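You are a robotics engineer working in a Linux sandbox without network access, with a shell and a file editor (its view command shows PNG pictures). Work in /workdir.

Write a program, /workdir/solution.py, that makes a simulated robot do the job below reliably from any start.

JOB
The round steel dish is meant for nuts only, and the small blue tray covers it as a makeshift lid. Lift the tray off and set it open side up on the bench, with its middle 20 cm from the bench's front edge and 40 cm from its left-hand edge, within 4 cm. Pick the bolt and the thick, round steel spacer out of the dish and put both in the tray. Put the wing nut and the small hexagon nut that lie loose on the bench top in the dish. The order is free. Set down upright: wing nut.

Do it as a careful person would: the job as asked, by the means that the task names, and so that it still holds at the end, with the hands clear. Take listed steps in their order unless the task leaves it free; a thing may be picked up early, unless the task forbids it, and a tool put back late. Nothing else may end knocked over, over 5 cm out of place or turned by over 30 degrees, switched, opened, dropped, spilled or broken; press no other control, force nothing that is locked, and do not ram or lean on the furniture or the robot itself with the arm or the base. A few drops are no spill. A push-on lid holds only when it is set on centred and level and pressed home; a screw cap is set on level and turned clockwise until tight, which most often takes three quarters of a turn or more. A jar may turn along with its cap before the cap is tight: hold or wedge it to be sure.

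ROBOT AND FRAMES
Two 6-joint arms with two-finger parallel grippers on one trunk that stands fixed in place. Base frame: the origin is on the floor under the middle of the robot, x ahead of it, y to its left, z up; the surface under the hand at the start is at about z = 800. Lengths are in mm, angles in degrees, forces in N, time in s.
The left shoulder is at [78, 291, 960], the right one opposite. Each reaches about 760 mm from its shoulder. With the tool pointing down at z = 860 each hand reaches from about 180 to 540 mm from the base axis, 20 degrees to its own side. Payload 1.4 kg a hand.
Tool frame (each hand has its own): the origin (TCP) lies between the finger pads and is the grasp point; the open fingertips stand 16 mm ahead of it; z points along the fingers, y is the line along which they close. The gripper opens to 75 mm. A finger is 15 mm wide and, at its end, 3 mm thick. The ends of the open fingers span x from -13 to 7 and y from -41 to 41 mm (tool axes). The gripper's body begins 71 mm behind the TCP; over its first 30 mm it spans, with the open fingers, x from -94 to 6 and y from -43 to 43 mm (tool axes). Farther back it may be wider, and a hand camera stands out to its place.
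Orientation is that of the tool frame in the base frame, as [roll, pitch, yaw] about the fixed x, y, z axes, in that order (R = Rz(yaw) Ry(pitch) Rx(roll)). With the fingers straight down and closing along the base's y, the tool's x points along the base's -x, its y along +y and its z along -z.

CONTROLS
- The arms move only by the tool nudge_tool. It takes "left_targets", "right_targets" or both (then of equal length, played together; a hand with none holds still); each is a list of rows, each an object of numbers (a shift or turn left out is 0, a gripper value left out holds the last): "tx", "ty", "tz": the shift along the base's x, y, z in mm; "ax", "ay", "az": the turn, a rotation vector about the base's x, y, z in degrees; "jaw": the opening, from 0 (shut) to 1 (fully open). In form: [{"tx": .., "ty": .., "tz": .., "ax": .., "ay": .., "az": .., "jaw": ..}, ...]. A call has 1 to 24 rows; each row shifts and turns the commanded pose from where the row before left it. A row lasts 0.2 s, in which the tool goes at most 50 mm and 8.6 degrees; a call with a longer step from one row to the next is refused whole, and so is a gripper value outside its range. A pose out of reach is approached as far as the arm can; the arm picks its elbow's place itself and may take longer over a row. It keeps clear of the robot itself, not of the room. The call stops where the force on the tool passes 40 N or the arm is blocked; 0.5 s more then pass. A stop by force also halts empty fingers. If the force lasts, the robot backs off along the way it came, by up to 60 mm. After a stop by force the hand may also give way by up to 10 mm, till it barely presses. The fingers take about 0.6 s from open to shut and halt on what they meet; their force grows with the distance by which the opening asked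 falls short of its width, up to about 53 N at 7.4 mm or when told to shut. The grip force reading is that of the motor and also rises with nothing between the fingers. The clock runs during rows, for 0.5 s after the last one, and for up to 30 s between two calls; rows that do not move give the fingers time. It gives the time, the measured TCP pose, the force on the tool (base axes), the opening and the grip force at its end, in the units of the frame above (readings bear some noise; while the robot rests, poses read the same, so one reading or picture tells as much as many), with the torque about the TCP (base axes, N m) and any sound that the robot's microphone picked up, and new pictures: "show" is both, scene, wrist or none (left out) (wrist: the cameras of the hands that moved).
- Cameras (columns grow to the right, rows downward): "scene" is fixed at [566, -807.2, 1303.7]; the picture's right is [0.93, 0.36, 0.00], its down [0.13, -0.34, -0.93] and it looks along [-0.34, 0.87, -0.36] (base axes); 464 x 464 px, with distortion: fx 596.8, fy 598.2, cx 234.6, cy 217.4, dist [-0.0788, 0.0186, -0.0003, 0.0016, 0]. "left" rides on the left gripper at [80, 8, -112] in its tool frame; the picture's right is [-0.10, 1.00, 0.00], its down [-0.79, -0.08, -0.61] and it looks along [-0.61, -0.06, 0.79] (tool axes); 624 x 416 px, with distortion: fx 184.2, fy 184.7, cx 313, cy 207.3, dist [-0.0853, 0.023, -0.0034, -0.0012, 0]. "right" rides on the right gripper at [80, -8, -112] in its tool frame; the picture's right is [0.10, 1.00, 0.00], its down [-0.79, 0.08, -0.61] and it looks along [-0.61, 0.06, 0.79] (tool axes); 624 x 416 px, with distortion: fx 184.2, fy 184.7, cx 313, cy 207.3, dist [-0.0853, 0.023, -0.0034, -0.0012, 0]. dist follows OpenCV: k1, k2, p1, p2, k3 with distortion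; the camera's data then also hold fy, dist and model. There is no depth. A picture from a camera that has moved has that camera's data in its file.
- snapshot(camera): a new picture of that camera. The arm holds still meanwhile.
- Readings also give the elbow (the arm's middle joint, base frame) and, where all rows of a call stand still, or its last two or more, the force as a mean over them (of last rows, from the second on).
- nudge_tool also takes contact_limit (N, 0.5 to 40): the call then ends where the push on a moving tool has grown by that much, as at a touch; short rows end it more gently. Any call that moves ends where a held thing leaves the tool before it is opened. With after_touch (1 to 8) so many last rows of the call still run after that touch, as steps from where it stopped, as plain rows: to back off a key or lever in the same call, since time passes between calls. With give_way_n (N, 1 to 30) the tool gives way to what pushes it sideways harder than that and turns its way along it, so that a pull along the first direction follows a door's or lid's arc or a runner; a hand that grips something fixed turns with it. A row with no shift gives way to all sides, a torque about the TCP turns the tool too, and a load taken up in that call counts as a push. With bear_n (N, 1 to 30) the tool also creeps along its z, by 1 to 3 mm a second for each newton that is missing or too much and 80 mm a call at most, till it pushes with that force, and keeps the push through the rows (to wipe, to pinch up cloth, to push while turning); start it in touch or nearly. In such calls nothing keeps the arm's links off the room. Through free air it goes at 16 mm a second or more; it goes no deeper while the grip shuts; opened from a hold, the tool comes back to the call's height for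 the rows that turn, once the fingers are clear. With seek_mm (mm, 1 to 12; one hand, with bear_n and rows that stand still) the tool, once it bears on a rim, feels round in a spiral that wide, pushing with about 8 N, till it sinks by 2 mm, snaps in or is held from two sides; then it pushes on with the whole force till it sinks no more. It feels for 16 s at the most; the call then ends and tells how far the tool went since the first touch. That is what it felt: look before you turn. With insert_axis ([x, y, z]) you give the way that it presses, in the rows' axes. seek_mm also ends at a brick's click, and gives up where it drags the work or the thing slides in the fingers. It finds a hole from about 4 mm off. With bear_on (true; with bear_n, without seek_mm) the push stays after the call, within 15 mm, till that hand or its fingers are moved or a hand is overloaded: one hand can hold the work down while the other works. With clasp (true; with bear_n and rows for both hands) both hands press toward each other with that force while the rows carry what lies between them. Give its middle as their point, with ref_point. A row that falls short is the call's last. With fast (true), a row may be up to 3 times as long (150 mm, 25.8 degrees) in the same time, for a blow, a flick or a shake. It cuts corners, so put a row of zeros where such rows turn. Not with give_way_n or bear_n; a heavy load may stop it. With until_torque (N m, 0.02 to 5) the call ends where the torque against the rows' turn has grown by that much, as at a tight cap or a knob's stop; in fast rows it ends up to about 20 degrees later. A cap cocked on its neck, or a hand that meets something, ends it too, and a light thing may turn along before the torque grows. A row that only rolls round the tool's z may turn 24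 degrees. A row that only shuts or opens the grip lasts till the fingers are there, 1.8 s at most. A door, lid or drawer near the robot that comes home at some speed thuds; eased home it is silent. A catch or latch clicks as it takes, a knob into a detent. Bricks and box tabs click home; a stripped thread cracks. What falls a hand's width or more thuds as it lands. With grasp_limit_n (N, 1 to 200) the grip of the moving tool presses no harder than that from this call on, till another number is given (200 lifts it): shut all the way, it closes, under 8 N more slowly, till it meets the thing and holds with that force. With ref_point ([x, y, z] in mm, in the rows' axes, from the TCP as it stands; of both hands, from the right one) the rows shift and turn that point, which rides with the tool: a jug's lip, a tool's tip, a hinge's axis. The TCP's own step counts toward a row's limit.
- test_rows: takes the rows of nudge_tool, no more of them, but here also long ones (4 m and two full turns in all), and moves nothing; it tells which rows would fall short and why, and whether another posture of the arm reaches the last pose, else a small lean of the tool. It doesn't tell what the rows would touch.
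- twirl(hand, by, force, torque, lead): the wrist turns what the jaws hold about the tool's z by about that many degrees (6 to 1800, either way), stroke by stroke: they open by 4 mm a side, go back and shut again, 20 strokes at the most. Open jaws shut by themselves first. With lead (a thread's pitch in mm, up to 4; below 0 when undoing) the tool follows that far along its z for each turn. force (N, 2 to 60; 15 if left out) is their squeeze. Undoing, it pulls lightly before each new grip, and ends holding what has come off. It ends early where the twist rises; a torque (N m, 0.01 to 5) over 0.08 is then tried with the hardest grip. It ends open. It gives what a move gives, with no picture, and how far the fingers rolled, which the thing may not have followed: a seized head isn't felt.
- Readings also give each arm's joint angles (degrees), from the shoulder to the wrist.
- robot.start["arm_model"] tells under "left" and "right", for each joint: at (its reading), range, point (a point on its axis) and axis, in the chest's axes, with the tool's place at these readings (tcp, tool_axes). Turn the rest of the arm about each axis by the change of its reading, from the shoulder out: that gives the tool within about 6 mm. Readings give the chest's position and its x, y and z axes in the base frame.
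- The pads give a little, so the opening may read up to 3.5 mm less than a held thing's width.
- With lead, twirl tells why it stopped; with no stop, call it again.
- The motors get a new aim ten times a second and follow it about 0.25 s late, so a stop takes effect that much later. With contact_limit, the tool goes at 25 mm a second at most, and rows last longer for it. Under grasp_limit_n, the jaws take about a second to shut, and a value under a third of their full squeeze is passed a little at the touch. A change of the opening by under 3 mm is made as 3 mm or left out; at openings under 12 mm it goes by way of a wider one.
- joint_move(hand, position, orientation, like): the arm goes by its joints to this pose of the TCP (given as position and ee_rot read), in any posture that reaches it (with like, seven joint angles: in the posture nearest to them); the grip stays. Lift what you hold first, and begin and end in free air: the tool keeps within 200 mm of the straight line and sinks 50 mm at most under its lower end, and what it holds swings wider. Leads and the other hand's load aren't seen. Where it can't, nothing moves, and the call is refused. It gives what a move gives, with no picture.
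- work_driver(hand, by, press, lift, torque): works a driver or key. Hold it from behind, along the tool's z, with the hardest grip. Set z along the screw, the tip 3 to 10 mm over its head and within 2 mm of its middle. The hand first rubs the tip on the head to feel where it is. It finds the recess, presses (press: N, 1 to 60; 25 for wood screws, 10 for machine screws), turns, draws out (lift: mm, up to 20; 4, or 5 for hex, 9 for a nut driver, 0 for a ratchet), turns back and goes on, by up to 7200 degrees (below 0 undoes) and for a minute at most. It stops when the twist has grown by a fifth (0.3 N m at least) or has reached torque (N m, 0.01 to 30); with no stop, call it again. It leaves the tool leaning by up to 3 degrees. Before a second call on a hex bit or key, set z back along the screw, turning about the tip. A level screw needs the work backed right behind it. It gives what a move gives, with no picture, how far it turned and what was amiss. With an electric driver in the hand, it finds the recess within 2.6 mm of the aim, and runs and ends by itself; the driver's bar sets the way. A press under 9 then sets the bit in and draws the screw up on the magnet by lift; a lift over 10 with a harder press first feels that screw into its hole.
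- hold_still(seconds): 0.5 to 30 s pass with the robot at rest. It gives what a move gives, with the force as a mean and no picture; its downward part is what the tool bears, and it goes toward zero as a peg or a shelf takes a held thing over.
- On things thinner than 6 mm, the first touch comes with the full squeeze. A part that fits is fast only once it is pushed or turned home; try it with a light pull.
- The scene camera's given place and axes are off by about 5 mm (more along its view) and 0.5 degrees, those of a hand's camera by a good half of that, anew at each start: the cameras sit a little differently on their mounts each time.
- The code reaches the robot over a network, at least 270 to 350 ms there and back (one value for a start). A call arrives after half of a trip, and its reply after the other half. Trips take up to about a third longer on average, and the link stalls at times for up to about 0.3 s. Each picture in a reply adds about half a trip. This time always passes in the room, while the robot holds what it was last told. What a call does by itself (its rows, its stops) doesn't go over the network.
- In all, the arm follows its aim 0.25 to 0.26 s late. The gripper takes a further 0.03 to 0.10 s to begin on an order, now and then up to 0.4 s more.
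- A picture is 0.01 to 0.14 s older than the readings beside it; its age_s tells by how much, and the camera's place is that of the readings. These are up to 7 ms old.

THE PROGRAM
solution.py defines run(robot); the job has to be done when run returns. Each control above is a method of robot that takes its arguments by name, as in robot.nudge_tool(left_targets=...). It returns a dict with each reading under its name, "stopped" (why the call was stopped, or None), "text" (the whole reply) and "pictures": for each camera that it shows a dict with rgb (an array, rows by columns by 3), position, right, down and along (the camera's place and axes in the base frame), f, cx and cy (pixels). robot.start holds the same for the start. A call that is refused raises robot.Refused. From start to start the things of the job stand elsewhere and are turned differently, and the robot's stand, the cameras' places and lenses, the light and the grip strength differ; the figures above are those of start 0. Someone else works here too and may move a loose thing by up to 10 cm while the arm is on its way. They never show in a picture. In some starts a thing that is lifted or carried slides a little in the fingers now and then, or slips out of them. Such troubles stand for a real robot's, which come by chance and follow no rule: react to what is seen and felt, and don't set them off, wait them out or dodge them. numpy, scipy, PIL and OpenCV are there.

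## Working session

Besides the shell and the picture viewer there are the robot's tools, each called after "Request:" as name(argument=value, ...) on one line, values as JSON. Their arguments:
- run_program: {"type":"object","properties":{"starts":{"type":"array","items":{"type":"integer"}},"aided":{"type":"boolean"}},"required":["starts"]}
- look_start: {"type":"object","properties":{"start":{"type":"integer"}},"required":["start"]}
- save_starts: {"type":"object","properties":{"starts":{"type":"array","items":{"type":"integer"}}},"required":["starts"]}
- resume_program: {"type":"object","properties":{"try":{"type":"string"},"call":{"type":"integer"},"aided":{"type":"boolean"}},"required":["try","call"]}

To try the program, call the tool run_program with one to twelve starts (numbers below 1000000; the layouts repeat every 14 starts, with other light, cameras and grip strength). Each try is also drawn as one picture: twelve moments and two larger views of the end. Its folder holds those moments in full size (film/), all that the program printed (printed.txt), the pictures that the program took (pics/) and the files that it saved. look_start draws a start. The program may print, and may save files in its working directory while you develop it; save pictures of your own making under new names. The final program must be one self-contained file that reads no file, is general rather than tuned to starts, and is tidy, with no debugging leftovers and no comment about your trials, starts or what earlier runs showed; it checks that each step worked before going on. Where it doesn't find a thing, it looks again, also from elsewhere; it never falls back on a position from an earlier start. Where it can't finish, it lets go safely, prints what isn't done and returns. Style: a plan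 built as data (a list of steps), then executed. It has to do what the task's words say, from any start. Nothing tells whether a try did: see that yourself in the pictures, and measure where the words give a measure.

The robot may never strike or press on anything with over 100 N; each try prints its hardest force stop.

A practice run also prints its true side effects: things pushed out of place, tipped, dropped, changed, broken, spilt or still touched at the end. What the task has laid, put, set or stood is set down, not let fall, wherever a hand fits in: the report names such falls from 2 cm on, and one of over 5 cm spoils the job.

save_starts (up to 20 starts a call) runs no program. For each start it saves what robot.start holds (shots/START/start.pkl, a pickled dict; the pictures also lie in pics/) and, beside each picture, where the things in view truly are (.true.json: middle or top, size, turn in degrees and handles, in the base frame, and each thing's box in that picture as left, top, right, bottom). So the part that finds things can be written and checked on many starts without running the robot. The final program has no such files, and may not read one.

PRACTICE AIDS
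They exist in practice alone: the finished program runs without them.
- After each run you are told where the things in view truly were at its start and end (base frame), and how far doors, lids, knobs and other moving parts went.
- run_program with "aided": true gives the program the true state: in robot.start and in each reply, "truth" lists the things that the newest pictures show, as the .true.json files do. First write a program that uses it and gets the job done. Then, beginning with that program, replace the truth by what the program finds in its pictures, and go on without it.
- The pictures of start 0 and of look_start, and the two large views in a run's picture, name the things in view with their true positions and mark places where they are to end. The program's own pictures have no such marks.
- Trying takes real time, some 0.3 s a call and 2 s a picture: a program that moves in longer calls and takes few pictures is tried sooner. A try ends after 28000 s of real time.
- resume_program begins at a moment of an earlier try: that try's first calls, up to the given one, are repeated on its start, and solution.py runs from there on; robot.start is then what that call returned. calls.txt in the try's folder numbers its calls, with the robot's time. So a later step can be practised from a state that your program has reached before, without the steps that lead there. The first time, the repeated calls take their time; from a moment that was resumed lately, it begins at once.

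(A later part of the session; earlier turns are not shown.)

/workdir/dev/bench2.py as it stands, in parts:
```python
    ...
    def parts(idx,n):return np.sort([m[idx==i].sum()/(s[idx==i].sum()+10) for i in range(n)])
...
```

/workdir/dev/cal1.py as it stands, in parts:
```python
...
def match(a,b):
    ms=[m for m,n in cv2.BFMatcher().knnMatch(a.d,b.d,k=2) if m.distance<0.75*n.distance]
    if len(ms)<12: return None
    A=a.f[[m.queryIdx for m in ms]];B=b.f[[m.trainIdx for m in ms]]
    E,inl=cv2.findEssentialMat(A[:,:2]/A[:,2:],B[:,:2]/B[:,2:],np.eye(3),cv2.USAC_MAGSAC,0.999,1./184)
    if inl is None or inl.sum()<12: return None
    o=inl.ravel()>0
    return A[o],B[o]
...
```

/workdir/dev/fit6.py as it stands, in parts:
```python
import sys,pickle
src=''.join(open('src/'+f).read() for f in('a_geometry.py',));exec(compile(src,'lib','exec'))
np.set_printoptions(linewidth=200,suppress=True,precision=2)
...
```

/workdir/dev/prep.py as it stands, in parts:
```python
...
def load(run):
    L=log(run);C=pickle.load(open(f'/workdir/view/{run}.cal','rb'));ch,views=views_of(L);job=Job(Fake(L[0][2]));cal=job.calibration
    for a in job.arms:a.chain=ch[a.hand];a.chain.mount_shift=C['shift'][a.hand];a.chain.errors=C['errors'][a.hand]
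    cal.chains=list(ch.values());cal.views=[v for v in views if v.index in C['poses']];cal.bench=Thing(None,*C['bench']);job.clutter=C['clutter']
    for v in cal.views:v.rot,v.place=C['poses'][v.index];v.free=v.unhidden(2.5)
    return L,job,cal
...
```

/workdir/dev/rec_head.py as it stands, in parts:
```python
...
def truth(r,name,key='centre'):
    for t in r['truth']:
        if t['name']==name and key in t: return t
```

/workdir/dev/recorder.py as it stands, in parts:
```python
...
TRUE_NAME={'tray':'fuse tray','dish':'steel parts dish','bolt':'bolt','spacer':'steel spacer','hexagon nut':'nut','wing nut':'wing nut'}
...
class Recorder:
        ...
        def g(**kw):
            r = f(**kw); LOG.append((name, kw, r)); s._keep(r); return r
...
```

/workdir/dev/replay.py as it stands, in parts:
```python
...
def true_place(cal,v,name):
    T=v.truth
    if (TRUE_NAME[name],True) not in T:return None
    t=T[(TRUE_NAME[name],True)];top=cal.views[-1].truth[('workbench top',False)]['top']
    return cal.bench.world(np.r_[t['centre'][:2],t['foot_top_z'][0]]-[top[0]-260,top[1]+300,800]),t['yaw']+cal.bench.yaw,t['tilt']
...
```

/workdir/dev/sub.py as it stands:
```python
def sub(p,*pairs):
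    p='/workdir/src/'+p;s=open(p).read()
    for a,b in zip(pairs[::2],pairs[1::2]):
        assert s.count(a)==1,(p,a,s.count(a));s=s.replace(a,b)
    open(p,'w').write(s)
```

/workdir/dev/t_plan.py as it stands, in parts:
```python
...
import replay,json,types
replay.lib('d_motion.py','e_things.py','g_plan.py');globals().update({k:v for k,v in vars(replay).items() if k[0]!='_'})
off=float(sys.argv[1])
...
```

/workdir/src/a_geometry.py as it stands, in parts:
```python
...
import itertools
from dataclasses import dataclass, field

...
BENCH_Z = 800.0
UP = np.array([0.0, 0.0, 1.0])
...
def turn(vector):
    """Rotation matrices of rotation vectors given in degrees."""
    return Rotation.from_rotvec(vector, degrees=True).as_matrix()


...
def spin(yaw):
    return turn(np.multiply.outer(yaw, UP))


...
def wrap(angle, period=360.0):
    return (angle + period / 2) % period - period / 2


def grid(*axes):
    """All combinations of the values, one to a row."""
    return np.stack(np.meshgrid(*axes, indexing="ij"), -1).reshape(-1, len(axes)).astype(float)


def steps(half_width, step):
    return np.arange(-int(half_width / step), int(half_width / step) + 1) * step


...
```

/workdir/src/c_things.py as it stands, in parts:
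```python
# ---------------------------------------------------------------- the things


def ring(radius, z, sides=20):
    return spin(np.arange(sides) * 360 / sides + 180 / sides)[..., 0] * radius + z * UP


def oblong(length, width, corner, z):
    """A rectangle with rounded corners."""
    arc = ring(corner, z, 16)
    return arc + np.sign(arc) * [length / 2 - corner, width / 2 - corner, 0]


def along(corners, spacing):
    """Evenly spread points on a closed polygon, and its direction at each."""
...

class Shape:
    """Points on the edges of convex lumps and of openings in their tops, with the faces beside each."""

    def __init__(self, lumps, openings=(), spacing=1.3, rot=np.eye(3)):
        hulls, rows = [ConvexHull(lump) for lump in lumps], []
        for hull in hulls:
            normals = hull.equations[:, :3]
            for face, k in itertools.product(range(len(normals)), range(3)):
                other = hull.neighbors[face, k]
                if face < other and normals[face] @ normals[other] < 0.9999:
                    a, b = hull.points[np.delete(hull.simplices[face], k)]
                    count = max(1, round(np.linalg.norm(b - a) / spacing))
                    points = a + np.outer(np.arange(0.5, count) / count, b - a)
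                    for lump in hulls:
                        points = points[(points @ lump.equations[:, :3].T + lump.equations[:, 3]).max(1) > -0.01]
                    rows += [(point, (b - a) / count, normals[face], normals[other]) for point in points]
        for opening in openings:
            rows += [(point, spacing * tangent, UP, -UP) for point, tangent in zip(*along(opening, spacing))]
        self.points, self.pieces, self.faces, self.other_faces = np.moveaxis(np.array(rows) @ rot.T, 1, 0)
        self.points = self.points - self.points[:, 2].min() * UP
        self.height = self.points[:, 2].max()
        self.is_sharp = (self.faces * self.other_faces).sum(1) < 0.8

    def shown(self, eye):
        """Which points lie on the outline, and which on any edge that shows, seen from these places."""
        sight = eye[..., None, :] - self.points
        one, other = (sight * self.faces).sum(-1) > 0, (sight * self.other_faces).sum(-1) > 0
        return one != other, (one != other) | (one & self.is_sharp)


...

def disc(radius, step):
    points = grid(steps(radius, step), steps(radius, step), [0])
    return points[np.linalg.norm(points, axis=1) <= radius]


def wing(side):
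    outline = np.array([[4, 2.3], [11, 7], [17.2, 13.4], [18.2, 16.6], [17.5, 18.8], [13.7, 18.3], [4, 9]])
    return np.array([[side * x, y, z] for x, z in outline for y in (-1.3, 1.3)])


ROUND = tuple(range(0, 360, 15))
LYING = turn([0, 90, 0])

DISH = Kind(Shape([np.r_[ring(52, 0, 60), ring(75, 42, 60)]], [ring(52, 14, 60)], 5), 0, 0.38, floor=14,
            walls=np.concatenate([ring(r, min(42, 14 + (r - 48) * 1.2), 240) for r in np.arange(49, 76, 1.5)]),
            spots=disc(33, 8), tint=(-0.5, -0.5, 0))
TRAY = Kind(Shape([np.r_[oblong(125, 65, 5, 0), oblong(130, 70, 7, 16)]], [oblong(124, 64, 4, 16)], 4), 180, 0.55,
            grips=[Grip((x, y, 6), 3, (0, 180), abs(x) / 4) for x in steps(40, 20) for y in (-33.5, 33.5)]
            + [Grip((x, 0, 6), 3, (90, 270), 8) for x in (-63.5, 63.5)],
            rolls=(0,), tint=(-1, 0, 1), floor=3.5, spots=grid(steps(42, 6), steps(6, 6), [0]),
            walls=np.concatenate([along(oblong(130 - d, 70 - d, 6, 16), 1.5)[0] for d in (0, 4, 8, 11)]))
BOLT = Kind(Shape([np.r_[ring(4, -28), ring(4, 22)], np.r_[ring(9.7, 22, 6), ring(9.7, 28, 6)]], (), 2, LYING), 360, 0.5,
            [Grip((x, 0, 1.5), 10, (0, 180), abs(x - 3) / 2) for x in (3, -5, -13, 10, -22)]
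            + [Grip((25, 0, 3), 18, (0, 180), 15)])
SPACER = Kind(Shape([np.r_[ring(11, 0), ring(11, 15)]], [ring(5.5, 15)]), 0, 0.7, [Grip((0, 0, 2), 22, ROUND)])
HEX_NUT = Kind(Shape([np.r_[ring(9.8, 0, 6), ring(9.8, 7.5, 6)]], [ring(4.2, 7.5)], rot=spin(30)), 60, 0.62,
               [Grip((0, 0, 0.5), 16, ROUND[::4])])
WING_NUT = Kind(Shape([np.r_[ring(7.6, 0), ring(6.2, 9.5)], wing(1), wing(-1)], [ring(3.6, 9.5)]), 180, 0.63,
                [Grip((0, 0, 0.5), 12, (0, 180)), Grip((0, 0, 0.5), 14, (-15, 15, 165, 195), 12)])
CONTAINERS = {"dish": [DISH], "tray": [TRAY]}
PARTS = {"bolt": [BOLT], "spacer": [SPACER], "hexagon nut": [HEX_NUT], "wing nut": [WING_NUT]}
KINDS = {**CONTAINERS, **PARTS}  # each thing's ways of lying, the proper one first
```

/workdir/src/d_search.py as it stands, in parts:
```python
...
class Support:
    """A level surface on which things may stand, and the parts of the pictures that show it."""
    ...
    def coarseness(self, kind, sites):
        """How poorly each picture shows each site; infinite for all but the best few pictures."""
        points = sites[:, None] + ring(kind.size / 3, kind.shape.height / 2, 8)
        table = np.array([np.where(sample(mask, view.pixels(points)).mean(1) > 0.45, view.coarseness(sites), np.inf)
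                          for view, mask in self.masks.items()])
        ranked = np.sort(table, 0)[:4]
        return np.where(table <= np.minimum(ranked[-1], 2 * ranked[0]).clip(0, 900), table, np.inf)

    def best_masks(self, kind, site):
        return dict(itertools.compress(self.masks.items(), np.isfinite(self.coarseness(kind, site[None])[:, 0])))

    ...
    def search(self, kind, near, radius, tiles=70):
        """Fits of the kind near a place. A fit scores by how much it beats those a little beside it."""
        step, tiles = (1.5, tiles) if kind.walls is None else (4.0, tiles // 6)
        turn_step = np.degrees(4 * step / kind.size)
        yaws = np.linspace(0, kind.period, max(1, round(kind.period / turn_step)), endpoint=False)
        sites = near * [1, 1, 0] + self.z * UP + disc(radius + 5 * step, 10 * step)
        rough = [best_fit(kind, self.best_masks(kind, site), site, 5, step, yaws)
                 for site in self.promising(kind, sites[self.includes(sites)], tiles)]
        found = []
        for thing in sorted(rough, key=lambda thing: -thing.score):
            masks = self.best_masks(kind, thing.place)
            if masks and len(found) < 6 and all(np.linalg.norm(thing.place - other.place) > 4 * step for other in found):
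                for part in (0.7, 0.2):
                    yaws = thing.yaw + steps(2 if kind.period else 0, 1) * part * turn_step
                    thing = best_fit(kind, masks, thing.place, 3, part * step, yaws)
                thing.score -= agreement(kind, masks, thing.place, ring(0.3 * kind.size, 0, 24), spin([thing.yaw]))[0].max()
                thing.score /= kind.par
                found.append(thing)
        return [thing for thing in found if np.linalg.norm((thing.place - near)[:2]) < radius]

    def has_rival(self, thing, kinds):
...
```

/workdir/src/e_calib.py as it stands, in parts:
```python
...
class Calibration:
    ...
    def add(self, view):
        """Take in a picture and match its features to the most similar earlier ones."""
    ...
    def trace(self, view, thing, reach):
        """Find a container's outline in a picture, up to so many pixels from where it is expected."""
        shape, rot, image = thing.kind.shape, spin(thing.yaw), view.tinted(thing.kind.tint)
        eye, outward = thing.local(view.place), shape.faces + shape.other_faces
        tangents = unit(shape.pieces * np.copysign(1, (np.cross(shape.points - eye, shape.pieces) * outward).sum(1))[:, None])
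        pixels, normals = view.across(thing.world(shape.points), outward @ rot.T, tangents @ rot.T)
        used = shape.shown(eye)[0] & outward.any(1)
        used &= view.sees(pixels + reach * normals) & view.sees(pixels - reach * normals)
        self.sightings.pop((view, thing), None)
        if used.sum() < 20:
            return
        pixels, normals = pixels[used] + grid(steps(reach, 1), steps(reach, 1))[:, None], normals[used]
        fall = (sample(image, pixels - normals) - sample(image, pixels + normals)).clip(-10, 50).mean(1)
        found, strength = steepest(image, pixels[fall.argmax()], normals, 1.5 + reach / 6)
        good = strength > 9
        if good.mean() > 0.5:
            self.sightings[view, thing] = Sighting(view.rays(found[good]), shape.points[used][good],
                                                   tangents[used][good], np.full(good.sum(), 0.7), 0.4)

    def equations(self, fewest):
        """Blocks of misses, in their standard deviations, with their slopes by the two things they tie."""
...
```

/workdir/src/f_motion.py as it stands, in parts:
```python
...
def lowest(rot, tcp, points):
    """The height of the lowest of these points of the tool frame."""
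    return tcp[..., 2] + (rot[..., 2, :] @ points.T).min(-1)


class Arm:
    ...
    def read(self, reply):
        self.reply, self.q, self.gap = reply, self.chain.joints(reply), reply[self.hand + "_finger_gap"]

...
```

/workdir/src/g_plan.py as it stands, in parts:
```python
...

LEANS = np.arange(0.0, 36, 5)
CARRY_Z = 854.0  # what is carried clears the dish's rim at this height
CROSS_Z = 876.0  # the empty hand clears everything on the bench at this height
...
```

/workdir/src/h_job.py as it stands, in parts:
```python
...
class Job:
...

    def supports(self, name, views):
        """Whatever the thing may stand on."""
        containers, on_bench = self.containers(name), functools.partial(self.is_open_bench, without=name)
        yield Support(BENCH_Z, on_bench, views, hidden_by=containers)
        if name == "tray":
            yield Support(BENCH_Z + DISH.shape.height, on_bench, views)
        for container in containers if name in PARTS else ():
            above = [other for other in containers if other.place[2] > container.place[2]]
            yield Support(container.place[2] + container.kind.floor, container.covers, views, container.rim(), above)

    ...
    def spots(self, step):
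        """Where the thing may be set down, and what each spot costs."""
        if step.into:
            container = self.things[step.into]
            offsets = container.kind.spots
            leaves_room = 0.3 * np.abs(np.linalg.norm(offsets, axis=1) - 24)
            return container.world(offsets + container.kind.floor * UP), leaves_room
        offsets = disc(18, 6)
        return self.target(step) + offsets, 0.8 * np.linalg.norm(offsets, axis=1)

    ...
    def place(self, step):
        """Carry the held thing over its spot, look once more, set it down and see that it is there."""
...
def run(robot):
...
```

View /workdir/view/sheet.png

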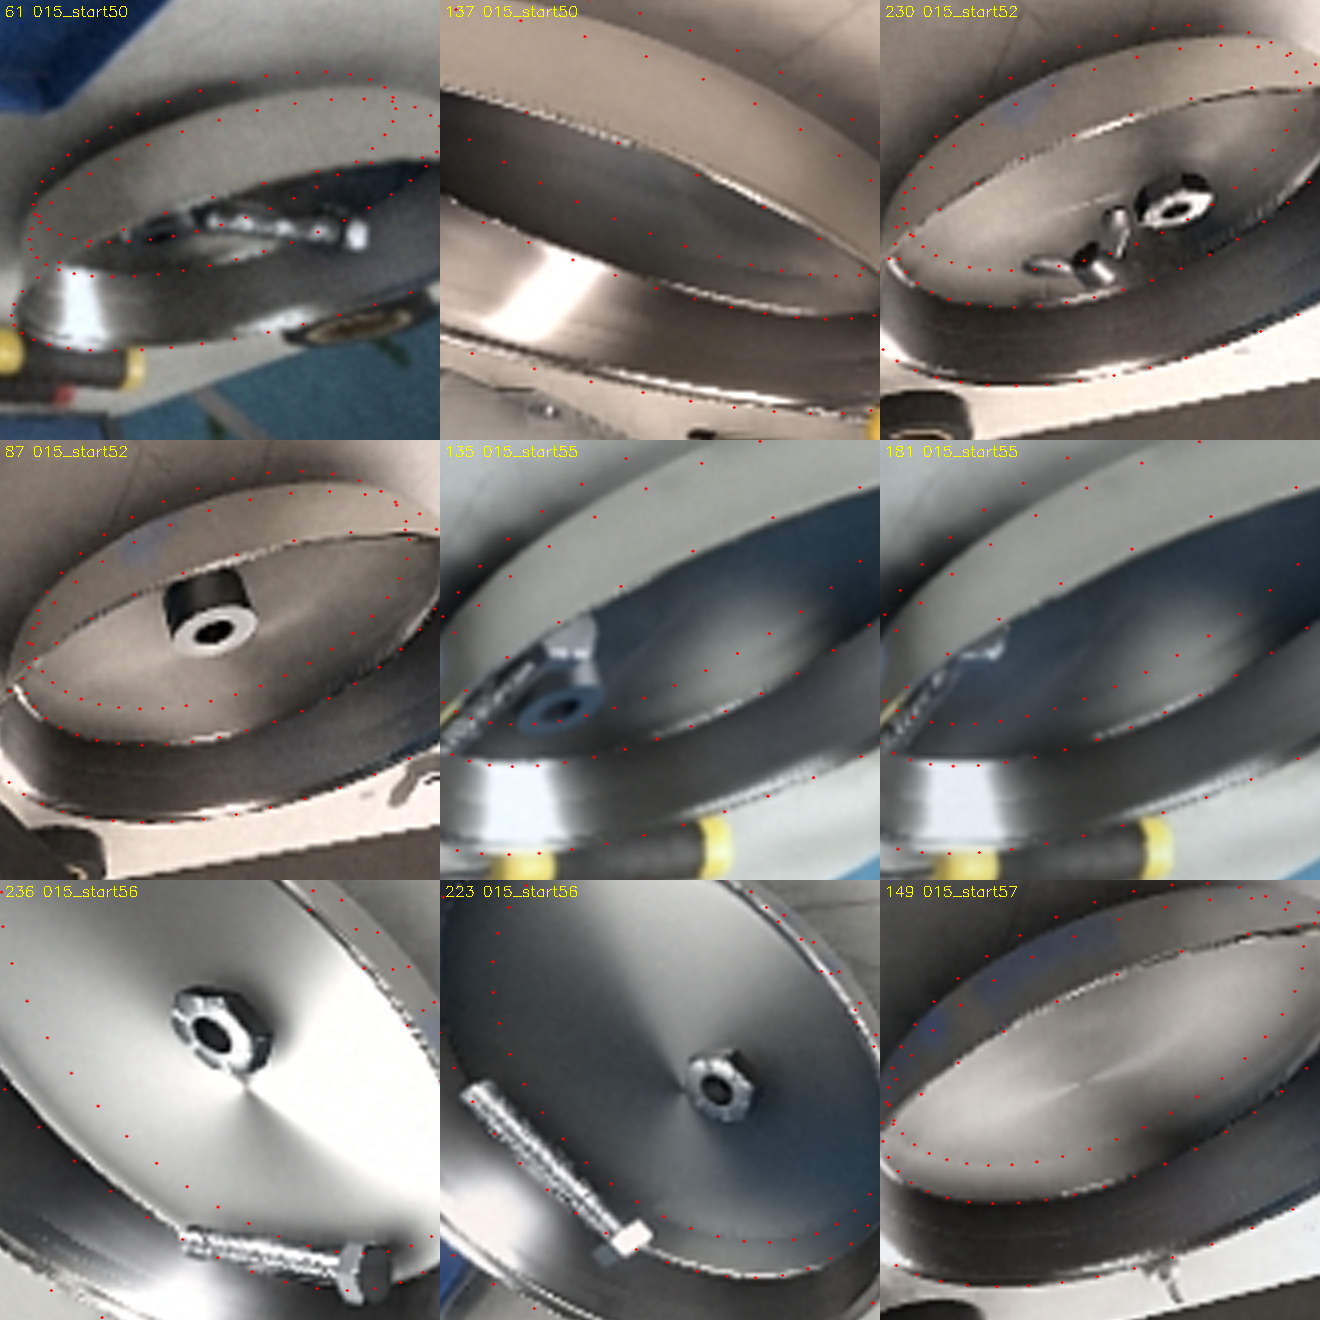

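```bash
cd /workdir/dev; python3 - <<'E'
from sub import sub
sub('a_geometry.py',"from dataclasses import dataclass, field","from dataclasses import dataclass, replace")
s=open('/workdir/src/c_things.py').read()
head=s[:s.index('class Shape:')]
body='''def disc(radius, step):
    points = grid(steps(radius, step), steps(radius, step), [0])
    return points[np.linalg.norm(points, axis=1) <= radius]


def foot(points):
    """The middle of the points as seen from above, at the height of the lowest."""
    return np.r_[(points.min(0) + points.max(0))[:2] / 2, points[:, 2].min()]


@dataclass(eq=False)
class Shape:
    """Short pieces of a thing's edges, with the normals of the two faces beside each."""

    points: np.ndarray
    pieces: np.ndarray
    faces: np.ndarray
    other_faces: np.ndarray

    @classmethod
    def of(cls, lumps, openings=(), spacing=1.3):
        """The edges of convex lumps and of level openings in their tops and undersides."""
        hulls, rows = [ConvexHull(lump) for lump in lumps], []
        for hull in hulls:
            normals = hull.equations[:, :3]
            for face, k in itertools.product(range(len(normals)), range(3)):
                other = hull.neighbors[face, k]
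                if face < other and normals[face] @ normals[other] < 0.9999:
                    a, b = hull.points[np.delete(hull.simplices[face], k)]
                    count = max(1, round(np.linalg.norm(b - a) / spacing))
                    points = a + np.outer(np.arange(0.5, count) / count, b - a)
                    for lump in hulls:
                        points = points[(points @ lump.equations[:, :3].T + lump.equations[:, 3]).max(1) > -0.01]
                    rows += [(point, (b - a) / count, normals[face], normals[other]) for point in points]
        for opening in openings:
            rows += [(point, spacing * tangent, UP if point[2] else -UP, np.zeros(3))
                     for point, tangent in zip(*along(opening, spacing))]
        return cls(*np.moveaxis(rows, 1, 0))

    def turned(self, rot):
        """The shape turned and set on its foot."""
        points = self.points @ rot.T
        return Shape(points - foot(points), self.pieces @ rot.T, self.faces @ rot.T, self.other_faces @ rot.T)

    @functools.cached_property
    def height(self):
        return self.points[:, 2].max()

    def shown(self, eye):
        """Which points lie on the outline, and which on any edge that shows, seen from these places."""
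        sight = eye[..., None, :] - self.points
        one, other = (sight * self.faces).sum(-1) > 0, (sight * self.other_faces).sum(-1) > 0
        is_sharp = (self.faces * self.other_faces).sum(1) < 0.8
        return (one != other) & self.other_faces.any(1), (one != other) | (one & is_sharp)


@dataclass(frozen=True)
class Grip:
    """A way to take a thing, in the thing's own frame."""

    at: tuple  # between the fingertips' lowest corners
    width: float
    headings: tuple  # of the hand
    cost: float = 0.0


@dataclass(eq=False)
class Kind:
    """What a thing is like, in one way of lying."""

    shape: Shape
    period: float  # a turn that leaves it looking the same
    par: float  # the score of a good fit
    grips: list = ()
    leans: tuple = LEANS  # of the hand that takes it
    rolls: tuple = (0, -7, 7, -14, 14)
    walls: np.ndarray = None  # of a container
    floor: np.ndarray = None  # the edge of its floor
    spots: np.ndarray = None  # where things may lie in it
    tint: tuple = None  # the mix of red, green and blue in which it stands out
    upright: "Kind" = None  # of a tipped thing: as it should stand
    twist: float = 0.0  # how it got from there: by this turn about its axis
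    tilt: float = 0.0  # and then by this turn about y
    rightings: tuple = (0,)  # turns back about y from which it comes to stand

    @property
    def blur(self):
        return 0.5 if self.walls is None else 1.8

    @functools.cached_property
    def size(self):
        return np.ptp(self.shape.points, axis=0).max()

    def tipped(self, twist, tilt, rightings, **changes):
        """The same thing tipped. It keeps the grips that close along y."""
        rot = turn([0, tilt, 0]) @ spin(twist)

        def moved(points):
            return None if points is None else points @ rot.T - foot(self.shape.points @ rot.T)

        grips = [replace(grip, at=tuple(np.maximum(moved(grip.at) + UP, [-np.inf, -np.inf, 1])), headings=(0, 180))
                 for grip in self.grips if twist in grip.headings]
        kind = replace(self, shape=self.shape.turned(rot), period=360, grips=grips, leans=steps(40, 10), rolls=(0,),
                       walls=moved(self.walls), floor=moved(self.floor), upright=self, twist=twist, tilt=tilt,
                       rightings=rightings)
        return replace(kind, **changes)


@dataclass(eq=False)
class Thing:
    """A thing where it was seen: the middle of its foot and its turn."""

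    kind: Kind
    place: np.ndarray
    yaw: float
    score: float = 0.0

    def world(self, points):
        return self.place + np.asarray(points) @ spin(self.yaw).T

    def local(self, points):
        return (points - self.place) @ spin(self.yaw)

    @property
    def floor_z(self):
        return self.place[2] + self.kind.floor[:, 2].min()

    def covers(self, points, margin=0.0):
        """Which points lie within this container's floor, widened by the margin, as seen from above."""
        sides = ConvexHull(self.kind.floor[:, :2]).equations
        return (self.local(points)[..., :2] @ sides[:, :2].T + sides[:, 2]).max(-1) < margin

    def holds(self, thing):
        return abs(thing.place[2] - self.floor_z) < 1 and self.covers(thing.place)

    def overlaps(self, other):
        """Whether the middle of either part lies on the other one."""
        return any(np.linalg.norm((a.solid() - b.place)[:, :2], axis=1).min() < 6.5 for a, b in ((self, other), (other, self)))

    def rim(self):
        points = self.kind.shape.points
        return self.world(points[points[:, 2] > self.kind.shape.height - 0.5])

    def footprint(self):
        """Points that surely lie under the thing's low parts."""
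        points = self.kind.shape.points
        return self.world(0.7 * points[points[:, 2] < 10])

    def solid(self):
        return self.world(self.kind.shape.points if self.kind.walls is None else self.kind.walls)


def wing(side):
    outline = np.array([[4, 2.3], [11, 7], [17.2, 13.4], [18.2, 16.6], [17.5, 18.8], [13.7, 18.3], [4, 9]])
    return np.array([[side * x, y, z] for x, z in outline for y in (-1.3, 1.3)])


DISH = Kind(
    Shape.of([np.r_[ring(53, 0, 60), ring(75, 42, 60)]], [ring(62, 14, 60)], 5), period=0, par=0.38,
    walls=np.concatenate([ring(r, min(42, 14 + (r - 60) * 2.4), 240) for r in np.arange(60, 76, 1.5)]),
    floor=ring(62, 14), spots=disc(33, 8), tint=(-0.5, -0.5, 0))
TRAY = Kind(
    Shape.of([np.r_[oblong(125, 65, 5, 0), oblong(130, 70, 7, 16)]], [oblong(124, 64, 4, 16)], 4), period=180, par=0.55,
    grips=[Grip((x, y, 6), 3, (0, 180), abs(x) / 4) for x in steps(40, 20) for y in (-33.5, 33.5)]
    + [Grip((x, 0, 6), 3, (90, 270), 8) for x in (-63.5, 63.5)], rolls=(0,),
    walls=np.concatenate([along(oblong(130 - d, 70 - d, 6, 16), 1.5)[0] for d in (0, 4, 8, 11)]),
    floor=oblong(120, 60, 4, 3.5), spots=grid(steps(42, 6), steps(6, 6), [0]), tint=(-1, 0, 1))
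BOLT = Kind(
    Shape.of([np.r_[ring(4, -28), ring(4, 22)], np.r_[ring(9.7, 22, 6), ring(9.7, 28, 6)]], (), 2).turned(turn([0, 90, 0])),
    period=360, par=0.5,
    grips=[Grip((x, 0, 1.5), 10, (0, 180), abs(x - 3) / 2) for x in (3, -5, 10, -13, -22)] + [Grip((25, 0, 3), 18, (0, 180), 15)])
SPACER = Kind(
    Shape.of([np.r_[ring(11, 0), ring(11, 15)]], [ring(5.5, 0), ring(5.5, 15)]), period=0, par=0.7,
    grips=[Grip((0, 0, 2), 22, tuple(range(0, 360, 15)))])
HEX_NUT = Kind(
    Shape.of([np.r_[ring(9.8, 0, 6), ring(9.8, 7.5, 6)]], [ring(4.2, 0), ring(4.2, 7.5)]).turned(spin(30)), period=60, par=0.62,
    grips=[Grip((0, 0, 0.5), 16, tuple(range(0, 360, 60)))])
WING_NUT = Kind(
    Shape.of([np.r_[ring(7.6, 0), ring(6.2, 9.5)], wing(1), wing(-1)], [ring(3.6, 0), ring(3.6, 9.5)]), period=180, par=0.63,
    grips=[Grip((0, 0, 0.5), 12, (0, 180)), Grip((0, 0, 0.5), 14, (-15, 15, 165, 195), 12), Grip((0, 0, 0.5), 37, (90, 270), 30)])

# Each thing's ways of lying, the proper one first.
CONTAINERS = {
    "dish": [DISH],
    "tray": [TRAY] + [TRAY.tipped(twist, tilt, (tilt, tilt - 10)) for twist in (0, 90) for tilt in (12, 24, 36)],
}
PARTS = {
    "bolt": [BOLT, BOLT.tipped(0, 22, (22, 10)), BOLT.tipped(0, -22, (-22, -10))],
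    "spacer": [SPACER, SPACER.tipped(0, 90, (70, 55, -55, -70), period=180, grips=[
        Grip((0, 0, 3), 22, (0, 180)), Grip((0, 0, 3), 15, (90, 270))])],
    "hexagon nut": [HEX_NUT, HEX_NUT.tipped(90, 90, (65, 50, -50, -65), period=180, grips=[
        Grip((0, 0, 1), 18, (0, 180)), Grip((0, 0, 1), 8, (90, 270))])],
    "wing nut": [WING_NUT, WING_NUT.tipped(0, 50, (50, 40, 30), grips=[Grip((-9, 0, 0.5), 12, (0, 180))]),
                 WING_NUT.tipped(90, 108, (80, 70), grips=[Grip((10, 0, 0), 37, (180,)), Grip((0, 0, 0.5), 14, (90, 270), 10)])],
}
KINDS = {**CONTAINERS, **PARTS}

'''
open('/workdir/src/c_things.py','w').write(head+body)
sub('c_things.py',"# ---------------------------------------------------------------- the things\n\n","# ---------------------------------------------------------------- the things\n\nLEANS = (0, 5, 10, 15, 20, 25, 30, 35)\n\n")
sub('g_plan.py',"LEANS = np.arange(0.0, 36, 5)\n","")
sub('e_calib.py',"used = shape.shown(eye)[0] & outward.any(1)\n        used &= view.sees","used = shape.shown(eye)[0] & view.sees")
sub('d_search.py',"        return [thing for thing in found if np.linalg.norm((thing.place - near)[:2]) < radius]",
"""        return [thing for thing in found if np.linalg.norm((thing.place - near)[:2]) < radius
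                and (kind.walls is not None or self.includes(thing.footprint()).all())]""")
sub('h_job.py',"container.place[2] + container.kind.floor, container.covers","container.floor_z, container.covers",
"container.world(offsets + container.kind.floor * UP)","container.world(offsets + container.kind.floor[0, 2] * UP)")
E
export OMP_NUM_THREADS=1 OPENBLAS_NUM_THREADS=1; python3 - <<'E'
from replay import *
for n,ks in KINDS.items():
    for k in ks:print(n,k.twist,k.tilt,len(k.shape.points),k.shape.points.min(0),k.shape.points.max(0),[(np.round(g.at,1).tolist(),g.width) for g in k.grips][:3])
E
```

```text
dish 0.0 0.0 798 [-74.9 -74.9   0. ] [74.9 74.9 42. ] []
tray 0.0 0.0 356 [-64.87 -34.87   0.  ] [64.87 34.87 16.  ] [([-40.0, -33.5, 6.0], 3), ([-40.0, 33.5, 6.0], 3), ([-20.0, -33.5, 6.0], 3)]
tray 0 12 356 [-63.91 -34.87   0.  ] [63.91 34.87 42.11] [([-40.7, -33.5, 28.2], 3), ([-40.7, 33.5, 28.2], 3), ([-21.2, -33.5, 24.0], 3)]
tray 0 24 356 [-61.39 -34.87   0.  ] [61.39 34.87 66.38] [([-38.5, -33.5, 48.1], 3), ([-38.5, 33.5, 48.1], 3), ([-20.2, -33.5, 40.0], 3)]
tray 0 36 356 [-56.18 -34.87   0.  ] [56.18 34.87 87.75] [([-34.5, -33.5, 66.0], 3), ([-34.5, 33.5, 66.0], 3), ([-18.4, -33.5, 54.3], 3)]
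tray 90 12 356 [-34.56 -64.87   0.  ] [34.56 64.87 29.64] [([-1.6, -63.5, 13.6], 3), ([-1.6, 63.5, 13.6], 3)]
tray 90 24 356 [-33.98 -64.87   0.  ] [33.98 64.87 41.98] [([-1.9, -63.5, 19.7], 3), ([-1.9, 63.5, 19.7], 3)]
tray 90 36 356 [-31.91 -64.87   0.  ] [31.91 64.87 52.48] [([-2.2, -63.5, 24.9], 3), ([-2.2, 63.5, 24.9], 3)]
bolt 0.0 0.0 618 [-28.   -9.7   0. ] [28.   9.7 16.8] [([3.0, 0.0, 1.5], 10), ([-5.0, 0.0, 1.5], 10), ([10.0, 0.0, 1.5], 10)]
bolt 0 22 618 [-28.27  -9.7    0.  ] [28.27  9.7  32.43] [([-0.6, 0.0, 11.8], 10), ([-8.1, 0.0, 14.8], 10), ([5.9, 0.0, 9.1], 10)]
bolt 0 -22 618 [-28.27  -9.7    0.  ] [28.27  9.7  32.43] [([4.5, 0.0, 9.9], 10), ([-2.9, 0.0, 6.9], 10), ([11.0, 0.0, 12.5], 10)]
spacer 0.0 0.0 412 [-10.86 -10.86   0.  ] [10.86 10.86 15.  ] [([0, 0, 2], 22)]
spacer 0 90 412 [ -7.5  -10.86   0.  ] [ 7.5  10.86 21.73] [([0, 0, 3], 22), ([0, 0, 3], 15)]
hexagon nut 0.0 0.0 172 [-9.8  -8.49  0.  ] [9.8  8.49 7.5 ] [([0.0, 0.0, 0.5], 16)]
hexagon nut 90 90 172 [-3.75 -9.8   0.  ] [ 3.75  9.8  16.97] [([0, 0, 1], 18), ([0, 0, 1], 8)]
wing nut 0.0 0.0 348 [-18.2   -7.51   0.  ] [18.2   7.51 18.8 ] [([0.0, 0.0, 0.5], 12), ([0.0, 0.0, 0.5], 14), ([0.0, 0.0, 0.5], 37)]
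wing nut 0 50 348 [-15.24  -7.51   0.  ] [15.24  7.51 31.24] [([-9.0, 0.0, 0.5], 12)]
wing nut 90 108 348 [-10.26 -18.2    0.  ] [10.26 18.2  15.9 ] [([10, 0, 0], 37), ([0.0, 0.0, 0.5], 14)]
```

```bash
cd /workdir/dev; export OMP_NUM_THREADS=1 OPENBLAS_NUM_THREADS=1; cat > events.py <<'E'
from prep import *
import re
def truth_thing(cal,v,name):
    T=v.truth.get((TRUE_NAME[name],True))
    if T is None:return None
    p,yaw,tilt=true_place(cal,v,name);z=T['centre'][2];return p,yaw,tilt,z
def setup(job,cal,v):
    job.things={}
    for n,k in(('dish',DISH),('tray',TRAY)):
        t=truth_thing(cal,v,n)
        if t and t[2]<3:job.things[n]=Thing(k,t[0],t[1]*(n=='tray'),1)
def events(run):
    L,job,cal=load(run);seen=set()
    for i,x in enumerate(L):
        if x[0]=='note' and str(x[2][0]).startswith('spot'):
            m=re.match(r'spot (.*?) n(\d+) r(\d+)',x[2][0]);name,n=m[1],int(m[2])
            snaps=[j for j in range(i) if L[j][0]=='snapshot'][-n:];views=[v for v in cal.views if v.index in snaps]
            if len(views)<n or n>5 or (name,tuple(snaps)) in seen:continue
            seen.add((name,tuple(snaps)));setup(job,cal,views[-1]);yield job,cal,name,views,truth_thing(cal,views[-1],name)
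E
cat > t_kinds.py <<'E'
from events import *
from multiprocessing import Pool
def one(run):
    out=[]
    for job,cal,name,views,t in events(run):
        if name not in PARTS or t is None:continue
        p,yaw,tilt,z=t
        sup=[s for s in job.supports(name,views) if s.includes(p[None])[0]]
        if not sup:continue
        s=sup[-1];p=p*[1,1,0]+s.z*UP
        if not s.best_masks(KINDS[name][0],p):continue
        best=[max(s.search(k,p,14),key=lambda t:t.score,default=None) for k in KINDS[name]]
        out.append((name,tilt,s.z,run,views[-1].index,len(views),[b.score if b else 0 for b in best],[np.linalg.norm(b.place-p) if b else 99 for b in best],min(v.coarseness(p) for v in views)))
    return out
if __name__=='__main__':
    runs=[os.path.basename(p)[:-4] for g in sys.argv[1:] for p in sorted(glob.glob('/workdir/view/'+g+'.cal'))]
    with Pool(2) as P:R=sum(P.map(one,runs,1),[])
    pickle.dump(R,open('/tmp/kinds.pkl','wb'))
    for name in PARTS:
        rows=[r for r in R if r[0]==name];up=[r for r in rows if name=='bolt' or r[1]<15 or r[1]>165]
        S=np.array([r[6] for r in up]);print(name,len(up),'upright score pct',np.percentile(S[:,0],[0,5,25,50]),'ratios max/95/50',[np.percentile(S[:,k]/S[:,0].clip(.1),[100,95,50]) for k in range(1,S.shape[1])])
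        for r in rows:
            if r not in up or r[6][0]<.6:print('   ',r[1:6],np.array(r[6]),np.array(r[7]).round(),round(r[8]))
E
time python3 t_kinds.py '015*'
```

```text
bolt 40 upright score pct [0.63 0.78 0.92 1.05] ratios max/95/50 [array([1.32, 1.04, 0.74]), array([1.07, 1.03, 0.75])]
spacer 43 upright score pct [0.65 0.72 0.98 1.11] ratios max/95/50 [array([0.8 , 0.78, 0.54])]
    (90, 800.0, '015_start53', 133, 2) [0.36 0.59] [5. 3.] 230
    (90, 800.0, '015_start53', 140, 3) [0.34 0.51] [4. 3.] 256
    (90, 800.0, '015_start53', 150, 2) [0.43 0.56] [4. 1.] 244
    (90, 800.0, '015_start53', 160, 2) [0.33 0.74] [3. 4.] 364
    (90, 800.0, '015_start53', 165, 2) [0.8  0.98] [13.  3.] 442
    (90, 800.0, '015_start53', 175, 2) [0.3  0.75] [1. 4.] 221
    (90, 800.0, '015_start53', 180, 2) [0.36 0.94] [5. 4.] 366
    (90, np.float64(803.5), '015_start55', 164, 2) [0.29 0.87] [5. 2.] 256
    (90, np.float64(803.5), '015_start55', 171, 3) [0.47 0.68] [7. 1.] 382
    (90, np.float64(803.5), '015_start55', 176, 2) [0.51 0.63] [7. 2.] 459
    (90, np.float64(803.5), '015_start55', 181, 2) [0.3  0.96] [4. 2.] 272
    (90, np.float64(803.5), '015_start55', 186, 2) [0.   0.54] [99.  3.] 713
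    (90, np.float64(803.5), '015_start55', 191, 2) [0.44 0.49] [4. 5.] 391
    (90, np.float64(803.5), '015_start55', 196, 2) [0.34 0.69] [9. 2.] 322
    (90, np.float64(803.5), '015_start55', 206, 2) [0.3  0.95] [7. 2.] 330
    (90, np.float64(803.5), '015_start57', 132, 2) [0.42 1.01] [3. 2.] 207
    (90, np.float64(803.5), '015_start57', 139, 3) [0.41 0.8 ] [3. 3.] 338
    (90, np.float64(803.5), '015_start57', 144, 2) [0.36 0.62] [6. 3.] 364
    (90, np.float64(803.5), '015_start57', 149, 2) [0.39 1.15] [3. 2.] 211
    (90, np.float64(803.5), '015_start57', 159, 2) [0.47 0.95] [2. 2.] 291
    (90, np.float64(803.5), '015_start57', 164, 2) [0.39 0.84] [3. 2.] 348
    (90, np.float64(803.5), '015_start57', 181, 2) [0.39 0.87] [8. 2.] 444
hexagon nut 30 upright score pct [0.72 0.79 0.98 1.04] ratios max/95/50 [array([0.9 , 0.83, 0.65])]
wing nut 27 upright score pct [0.12 0.85 0.9  0.97] ratios max/95/50 [array([4.05, 0.84, 0.71]), array([0.74, 0.63, 0.42])]
    (114, np.float64(814.0), '015_start52', 212, 2) [0.65 0.76 1.06] [9. 6. 1.] 236
    (114, np.float64(814.0), '015_start52', 219, 3) [0.72 0.83 1.16] [3. 9. 2.] 351
    (114, np.float64(814.0), '015_start52', 224, 2) [0.48 0.79 0.81] [6. 6. 3.] 208
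    (114, np.float64(814.0), '015_start52', 230, 2) [0.4  0.53 0.62] [ 5. 11.  4.] 595
    (114, np.float64(814.0), '015_start52', 235, 2) [0.5  0.42 0.81] [8. 6. 1.] 234
    (114, np.float64(814.0), '015_start52', 240, 2) [0.37 0.36 0.85] [6. 8. 2.] 301
    (114, np.float64(814.0), '015_start52', 245, 2) [0.45 0.56 0.61] [9. 6. 2.] 704
    (114, np.float64(814.0), '015_start52', 251, 2) [0.37 0.5  0.87] [5. 3. 1.] 683
    (114, np.float64(814.0), '015_start52', 256, 2) [0.5  0.64 0.9 ] [10.  8.  1.] 234
    (0, 800.0, '015_start54', 244, 2) [0.12 0.51 0.  ] [10. 12. 99.] 247
    (50, 800.0, '015_start56', 201, 2) [0.54 1.02 0.46] [6. 2. 3.] 231
    (50, 800.0, '015_start56', 208, 3) [0.71 1.15 0.63] [1. 3. 9.] 225
    (50, 800.0, '015_start56', 223, 2) [0.54 0.78 0.55] [ 7.  3. 12.] 270
real	0m42.677s
user	1m21.916s
sys	0m0.611s
```

```bash
cd /workdir/dev; python3 - <<'E'
from sub import sub
sub('c_things.py',
"    walls: np.ndarray = None  # of a container\n","    levels: tuple = (0,)  # how high above the bench its foot may be, outside a container\n    walls: np.ndarray = None  # of a container\n",
"""    def tipped(self, twist, tilt, rightings, **changes):
        \"\"\"The same thing tipped. It keeps the grips that close along y.\"\"\"
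""","""    def tipped(self, twist, tilt, **changes):
        \"\"\"The same thing tipped. Unless others are given, it keeps the grips that close along y.\"\"\"
""",
"""        grips = [replace(grip, at=tuple(np.maximum(moved(grip.at) + UP, [-np.inf, -np.inf, 1])), headings=(0, 180))
                 for grip in self.grips if twist in grip.headings]
""","""        grips = [replace(grip, at=tuple(moved(grip.at)), headings=(0, 180)) for grip in self.grips if twist in grip.headings]
""",
"""upright=self, twist=twist, tilt=tilt,
                       rightings=rightings)""","upright=self, twist=twist, tilt=tilt)",
"for x in (-63.5, 63.5)], rolls=(0,),","for x in (-63.5, 63.5)], rolls=(0,), levels=(0, 42),",
"""[TRAY.tipped(twist, tilt, (tilt, tilt - 10)) for twist in (0, 90) for tilt in (12, 24, 36)],""",
"""[TRAY.tipped(twist, tilt, rightings=(tilt, tilt - 10), levels=(0, 14, 28))
                      for twist in (0, 90) for tilt in (12, 24, 36)],""",
"[BOLT, BOLT.tipped(0, 22, (22, 10)), BOLT.tipped(0, -22, (-22, -10))],","[BOLT] + [BOLT.tipped(0, tilt, par=0.62, grips=BOLT.grips) for tilt in (-22, 22)],",
"SPACER.tipped(0, 90, (70, 55, -55, -70), period=180, grips","SPACER.tipped(0, 90, period=180, par=0.6, rightings=(70, 55, -55, -70), grips",
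"HEX_NUT.tipped(90, 90, (65, 50, -50, -65), period=180, grips","HEX_NUT.tipped(90, 90, period=180, rightings=(65, 50, -50, -65), grips",
"""[WING_NUT, WING_NUT.tipped(0, 50, (50, 40, 30), grips=[Grip((-9, 0, 0.5), 12, (0, 180))]),
                 WING_NUT.tipped(90, 108, (80, 70), grips=[Grip((10, 0, 0), 37, (180,)), Grip((0, 0, 0.5), 14, (90, 270), 10)])],""",
"""[WING_NUT, WING_NUT.tipped(0, 50, rightings=(50, 40, 30), grips=[Grip((-8, 0, 0.5), 12, (0, 180))]),
                 WING_NUT.tipped(90, 108, rightings=(80, 70), grips=[
                     Grip((10, 0, 0), 37, (180,)), Grip((-2, 0, 0.5), 15, (90, 270), 10)])],""")
sub('h_job.py','''    def supports(self, name, views):
        """Whatever the thing may stand on."""
        containers, on_bench = self.containers(name), functools.partial(self.is_open_bench, without=name)
        yield Support(BENCH_Z, on_bench, views, hidden_by=containers)
        if name == "tray":
            yield Support(BENCH_Z + DISH.shape.height, on_bench, views)
''','''    def supports(self, name, kind, views):
        """Whatever the thing may stand on."""
        containers, on_bench = self.containers(name), functools.partial(self.is_open_bench, without=name)
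        for level in kind.levels:
            yield Support(BENCH_Z + level, on_bench, views, hidden_by=() if level else containers)
''')
E
export OMP_NUM_THREADS=1 OPENBLAS_NUM_THREADS=1; sed -i 's/job.supports(name,views)/job.supports(name,KINDS[name][0],views)/' t_kinds.py
cat > t_tray.py <<'E'
from events import *
from multiprocessing import Pool
def one(run):
    L,job,cal=load(run);out=[];V=cal.views[-5:];setup(job,cal,V[-1]);job.things.pop('tray',0);p,yaw,tilt,z=truth_thing(cal,V[-1],'tray')
    for views in (V[:2],V[2:],V[:1],V[3:4]):
        t0=time.time();f=[(t.score,k.twist,k.tilt,s.z,(t.place-p)[:2].round(),round(wrap(t.yaw+k.twist-yaw,180))) for k in KINDS['tray'] for s in job.supports('tray',k,views) for t in sorted(s.search(k,p,170),key=lambda t:-t.score)[:1]]
        f.sort(key=lambda x:-x[0]);out.append(f'{run[-2:]} tilt{tilt} z{z:.0f} n{len(views)} {time.time()-t0:.0f}s '+' | '.join('%.2f %d/%d %d %s %d'%x for x in f[:3])+' | level %.2f'%max([x[0] for x in f if x[2]==0],default=0))
    return out
if __name__=='__main__':
    with Pool(2) as P:
        for r in P.map(one,['016_start%d'%k for k in range(58,68)],1):print('\n'.join(r))
E
python3 t_tray.py
```

```text
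58 tilt0 z808 n2 12s 1.21 0/0 800 [ 2. -2.] 0 | 0.83 90/12 800 [ 2. -1.] 0 | 0.62 0/12 800 [ 14. -14.] 9 | level 1.21
58 tilt0 z808 n3 11s 0.85 0/0 800 [ 1. -2.] 0 | 0.57 90/12 800 [-3. -2.] 2 | 0.53 90/36 828 [-17.  28.] 0 | level 0.85
58 tilt0 z808 n1 7s 1.04 0/12 800 [ 2. -6.] 3 | 1.01 0/0 800 [ 2. -1.] 0 | 1.00 90/12 800 [-2.  1.] -2 | level 1.01
58 tilt0 z808 n1 7s 0.49 0/24 814 [ 23. 168.] 39 | 0.34 90/12 814 [-54. 150.] 90 | 0.34 0/36 828 [ 89. 101.] 3 | level 0.28
59 tilt12 z848 n2 13s 0.82 0/12 828 [-2.  2.] 0 | 0.77 0/24 814 [-1. -2.] -3 | 0.65 0/12 814 [ 1. -2.] 1 | level 0.51
59 tilt12 z848 n3 15s 0.88 0/12 828 [0. 3.] 0 | 0.64 0/12 814 [  9. -12.] 0 | 0.62 90/36 800 [ 21. -13.] 15 | level 0.46
59 tilt12 z848 n1 6s 0.71 0/12 828 [1. 1.] 1 | 0.68 0/36 828 [-12.  52.] -42 | 0.64 90/24 800 [ 32. -11.] 7 | level 0.58
59 tilt12 z848 n1 8s 0.62 0/12 828 [0. 3.] 0 | 0.61 0/12 814 [5. 1.] -1 | 0.58 90/36 814 [52. 44.] 27 | level 0.51
60 tilt12 z847 n2 12s 1.14 0/12 828 [-1. -1.] 0 | 0.95 0/24 814 [-1. -6.] -1 | 0.72 90/12 828 [ 0. -1.] 1 | level 0.56
60 tilt12 z847 n3 15s 1.14 0/12 828 [-2.  0.] 0 | 0.93 0/0 842 [-2. -6.] 2 | 0.84 0/24 814 [-2.  2.] -3 | level 0.93
60 tilt12 z847 n1 7s 1.06 0/12 828 [-1. -1.] 0 | 0.93 0/24 814 [-1. -3.] -1 | 0.80 90/24 814 [ 0. -1.] 0 | level 0.65
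60 tilt12 z847 n1 8s 0.89 0/12 828 [-2.  2.] 0 | 0.60 90/12 814 [ 11. -21.] 3 | 0.52 0/24 814 [-3. 11.] -3 | level 0.50
61 tilt12 z848 n2 12s 0.80 0/12 828 [-1.  2.] 0 | 0.53 90/12 828 [60. 18.] 14 | 0.52 0/12 814 [11. 11.] 0 | level 0.38
61 tilt12 z848 n3 16s 0.74 0/12 828 [-1.  3.] 0 | 0.60 0/12 814 [ 18. -18.] 2 | 0.46 90/12 828 [ -2. -26.] -4 | level 0.34
61 tilt12 z848 n1 6s 0.84 0/12 828 [-1.  2.] 0 | 0.63 0/36 814 [ 22. -11.] -75 | 0.61 0/12 800 [ 56. -32.] -87 | level 0.42
61 tilt12 z848 n1 8s 0.68 0/12 828 [-1.  3.] 0 | 0.65 0/12 814 [16. -4.] 0 | 0.51 0/24 828 [ -6. -25.] -16 | level 0.41
62 tilt0 z808 n2 14s 0.89 0/0 800 [0. 0.] 0 | 0.63 90/12 800 [-7.  8.] 1 | 0.58 90/12 814 [-8.  9.] -2 | level 0.89
62 tilt0 z808 n3 17s 0.97 0/0 800 [0. 2.] 1 | 0.64 90/12 814 [ 2. 22.] -2 | 0.63 90/12 800 [  4. -34.] 86 | level 0.97
62 tilt0 z808 n1 7s 0.79 0/0 800 [0. 0.] 0 | 0.62 0/12 800 [-6.  2.] 3 | 0.54 90/12 814 [ 4. 21.] 0 | level 0.79
62 tilt0 z808 n1 5s 0.80 0/0 800 [  2. -43.] 89 | 0.75 0/12 814 [  0. -18.] -87 | 0.74 90/12 814 [ 0. 23.] -4 | level 0.80
63 tilt0 z850 n2 12s 1.13 0/0 842 [0. 1.] 0 | 0.84 90/12 828 [2. 0.] 0 | 0.73 0/36 800 [-57. -29.] -22 | level 1.13
63 tilt0 z850 n3 17s 1.04 0/0 842 [0. 0.] 0 | 0.62 0/12 828 [  0. -12.] 2 | 0.61 90/36 814 [5. 0.] 0 | level 1.04
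63 tilt0 z850 n1 6s 1.00 0/0 842 [0. 0.] 0 | 0.80 90/12 828 [ 2. -1.] 1 | 0.78 90/36 814 [ 6. -2.] 0 | level 1.00
63 tilt0 z850 n1 7s 0.91 0/0 842 [0. 0.] 0 | 0.76 90/12 828 [2. 0.] 0 | 0.74 0/12 828 [  0. -11.] 2 | level 0.91
64 tilt0 z850 n2 10s 1.06 0/0 842 [-2.  3.] 0 | 0.76 90/12 828 [-1.  1.] 0 | 0.74 0/12 814 [2. 7.] 1 | level 1.06
64 tilt0 z850 n3 17s 1.07 0/0 842 [-2.  2.] 0 | 0.71 90/12 828 [0. 4.] 0 | 0.45 0/24 828 [160. -57.] -86 | level 1.07
64 tilt0 z850 n1 7s 1.17 0/0 842 [-2.  3.] 0 | 0.80 0/12 828 [-2. -7.] 8 | 0.79 0/12 814 [ 6. 10.] 7 | level 1.17
64 tilt0 z850 n1 7s 0.97 0/0 842 [-2.  3.] 1 | 0.83 90/12 814 [10.  6.] 0 | 0.73 90/12 828 [-1.  8.] 1 | level 0.97
65 tilt0 z850 n2 12s 1.06 0/0 842 [ 0. -2.] 0 | 0.84 0/12 828 [ 1. -3.] -3 | 0.83 90/36 800 [19.  1.] -3 | level 1.06
65 tilt0 z850 n3 17s 1.08 0/0 842 [0. 0.] 0 | 0.77 0/24 800 [25.  2.] -30 | 0.70 90/12 800 [ 35. -50.] 0 | level 1.08
65 tilt0 z850 n1 6s 0.88 0/0 842 [ 0. -2.] 0 | 0.77 90/36 800 [16. -6.] 0 | 0.76 0/12 828 [ 1. -3.] -3 | level 0.88
65 tilt0 z850 n1 8s 0.77 0/24 800 [25.  2.] -30 | 0.75 0/0 842 [0. 0.] 2 | 0.63 0/12 828 [  4. -26.] 12 | level 0.75
66 tilt0 z808 n2 11s 1.29 0/0 800 [ 0. -2.] 1 | 0.81 90/12 800 [-4. -3.] -1 | 0.70 90/12 814 [-10.  -6.] 1 | level 1.29
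66 tilt0 z808 n3 17s 1.10 0/0 800 [ 1. -2.] 1 | 0.70 0/12 800 [-14.   0.] 16 | 0.66 90/12 828 [-33.   0.] 1 | level 1.10
66 tilt0 z808 n1 9s 1.15 0/0 800 [ 1. -2.] 1 | 0.75 90/12 800 [-8. -3.] 1 | 0.71 0/12 800 [-9. -9.] 11 | level 1.15
66 tilt0 z808 n1 10s 0.92 0/0 800 [ 1. -2.] 1 | 0.79 90/12 828 [-33.   0.] 1 | 0.67 0/12 814 [-31.   7.] -12 | level 0.92
67 tilt25 z835 n2 12s 1.07 0/12 814 [-2.  6.] -2 | 0.98 0/24 800 [-2.  3.] 1 | 0.96 90/12 814 [-1.  8.] -2 | level 0.75
67 tilt25 z835 n3 17s 1.21 0/36 800 [22.  7.] 50 | 1.16 0/24 800 [0. 4.] -2 | 0.70 90/12 800 [15.  9.] -19 | level 0.43
67 tilt25 z835 n1 6s 0.84 0/24 800 [0. 2.] 0 | 0.73 90/12 814 [0. 7.] -5 | 0.72 90/12 828 [-1.  8.] -5 | level 0.68
67 tilt25 z835 n1 9s 0.52 90/24 814 [ 61. 119.] -8 | 0.48 90/12 814 [ 62. 121.] -5 | 0.46 0/36 814 [ 97. 107.] -75 | level 0.39
```

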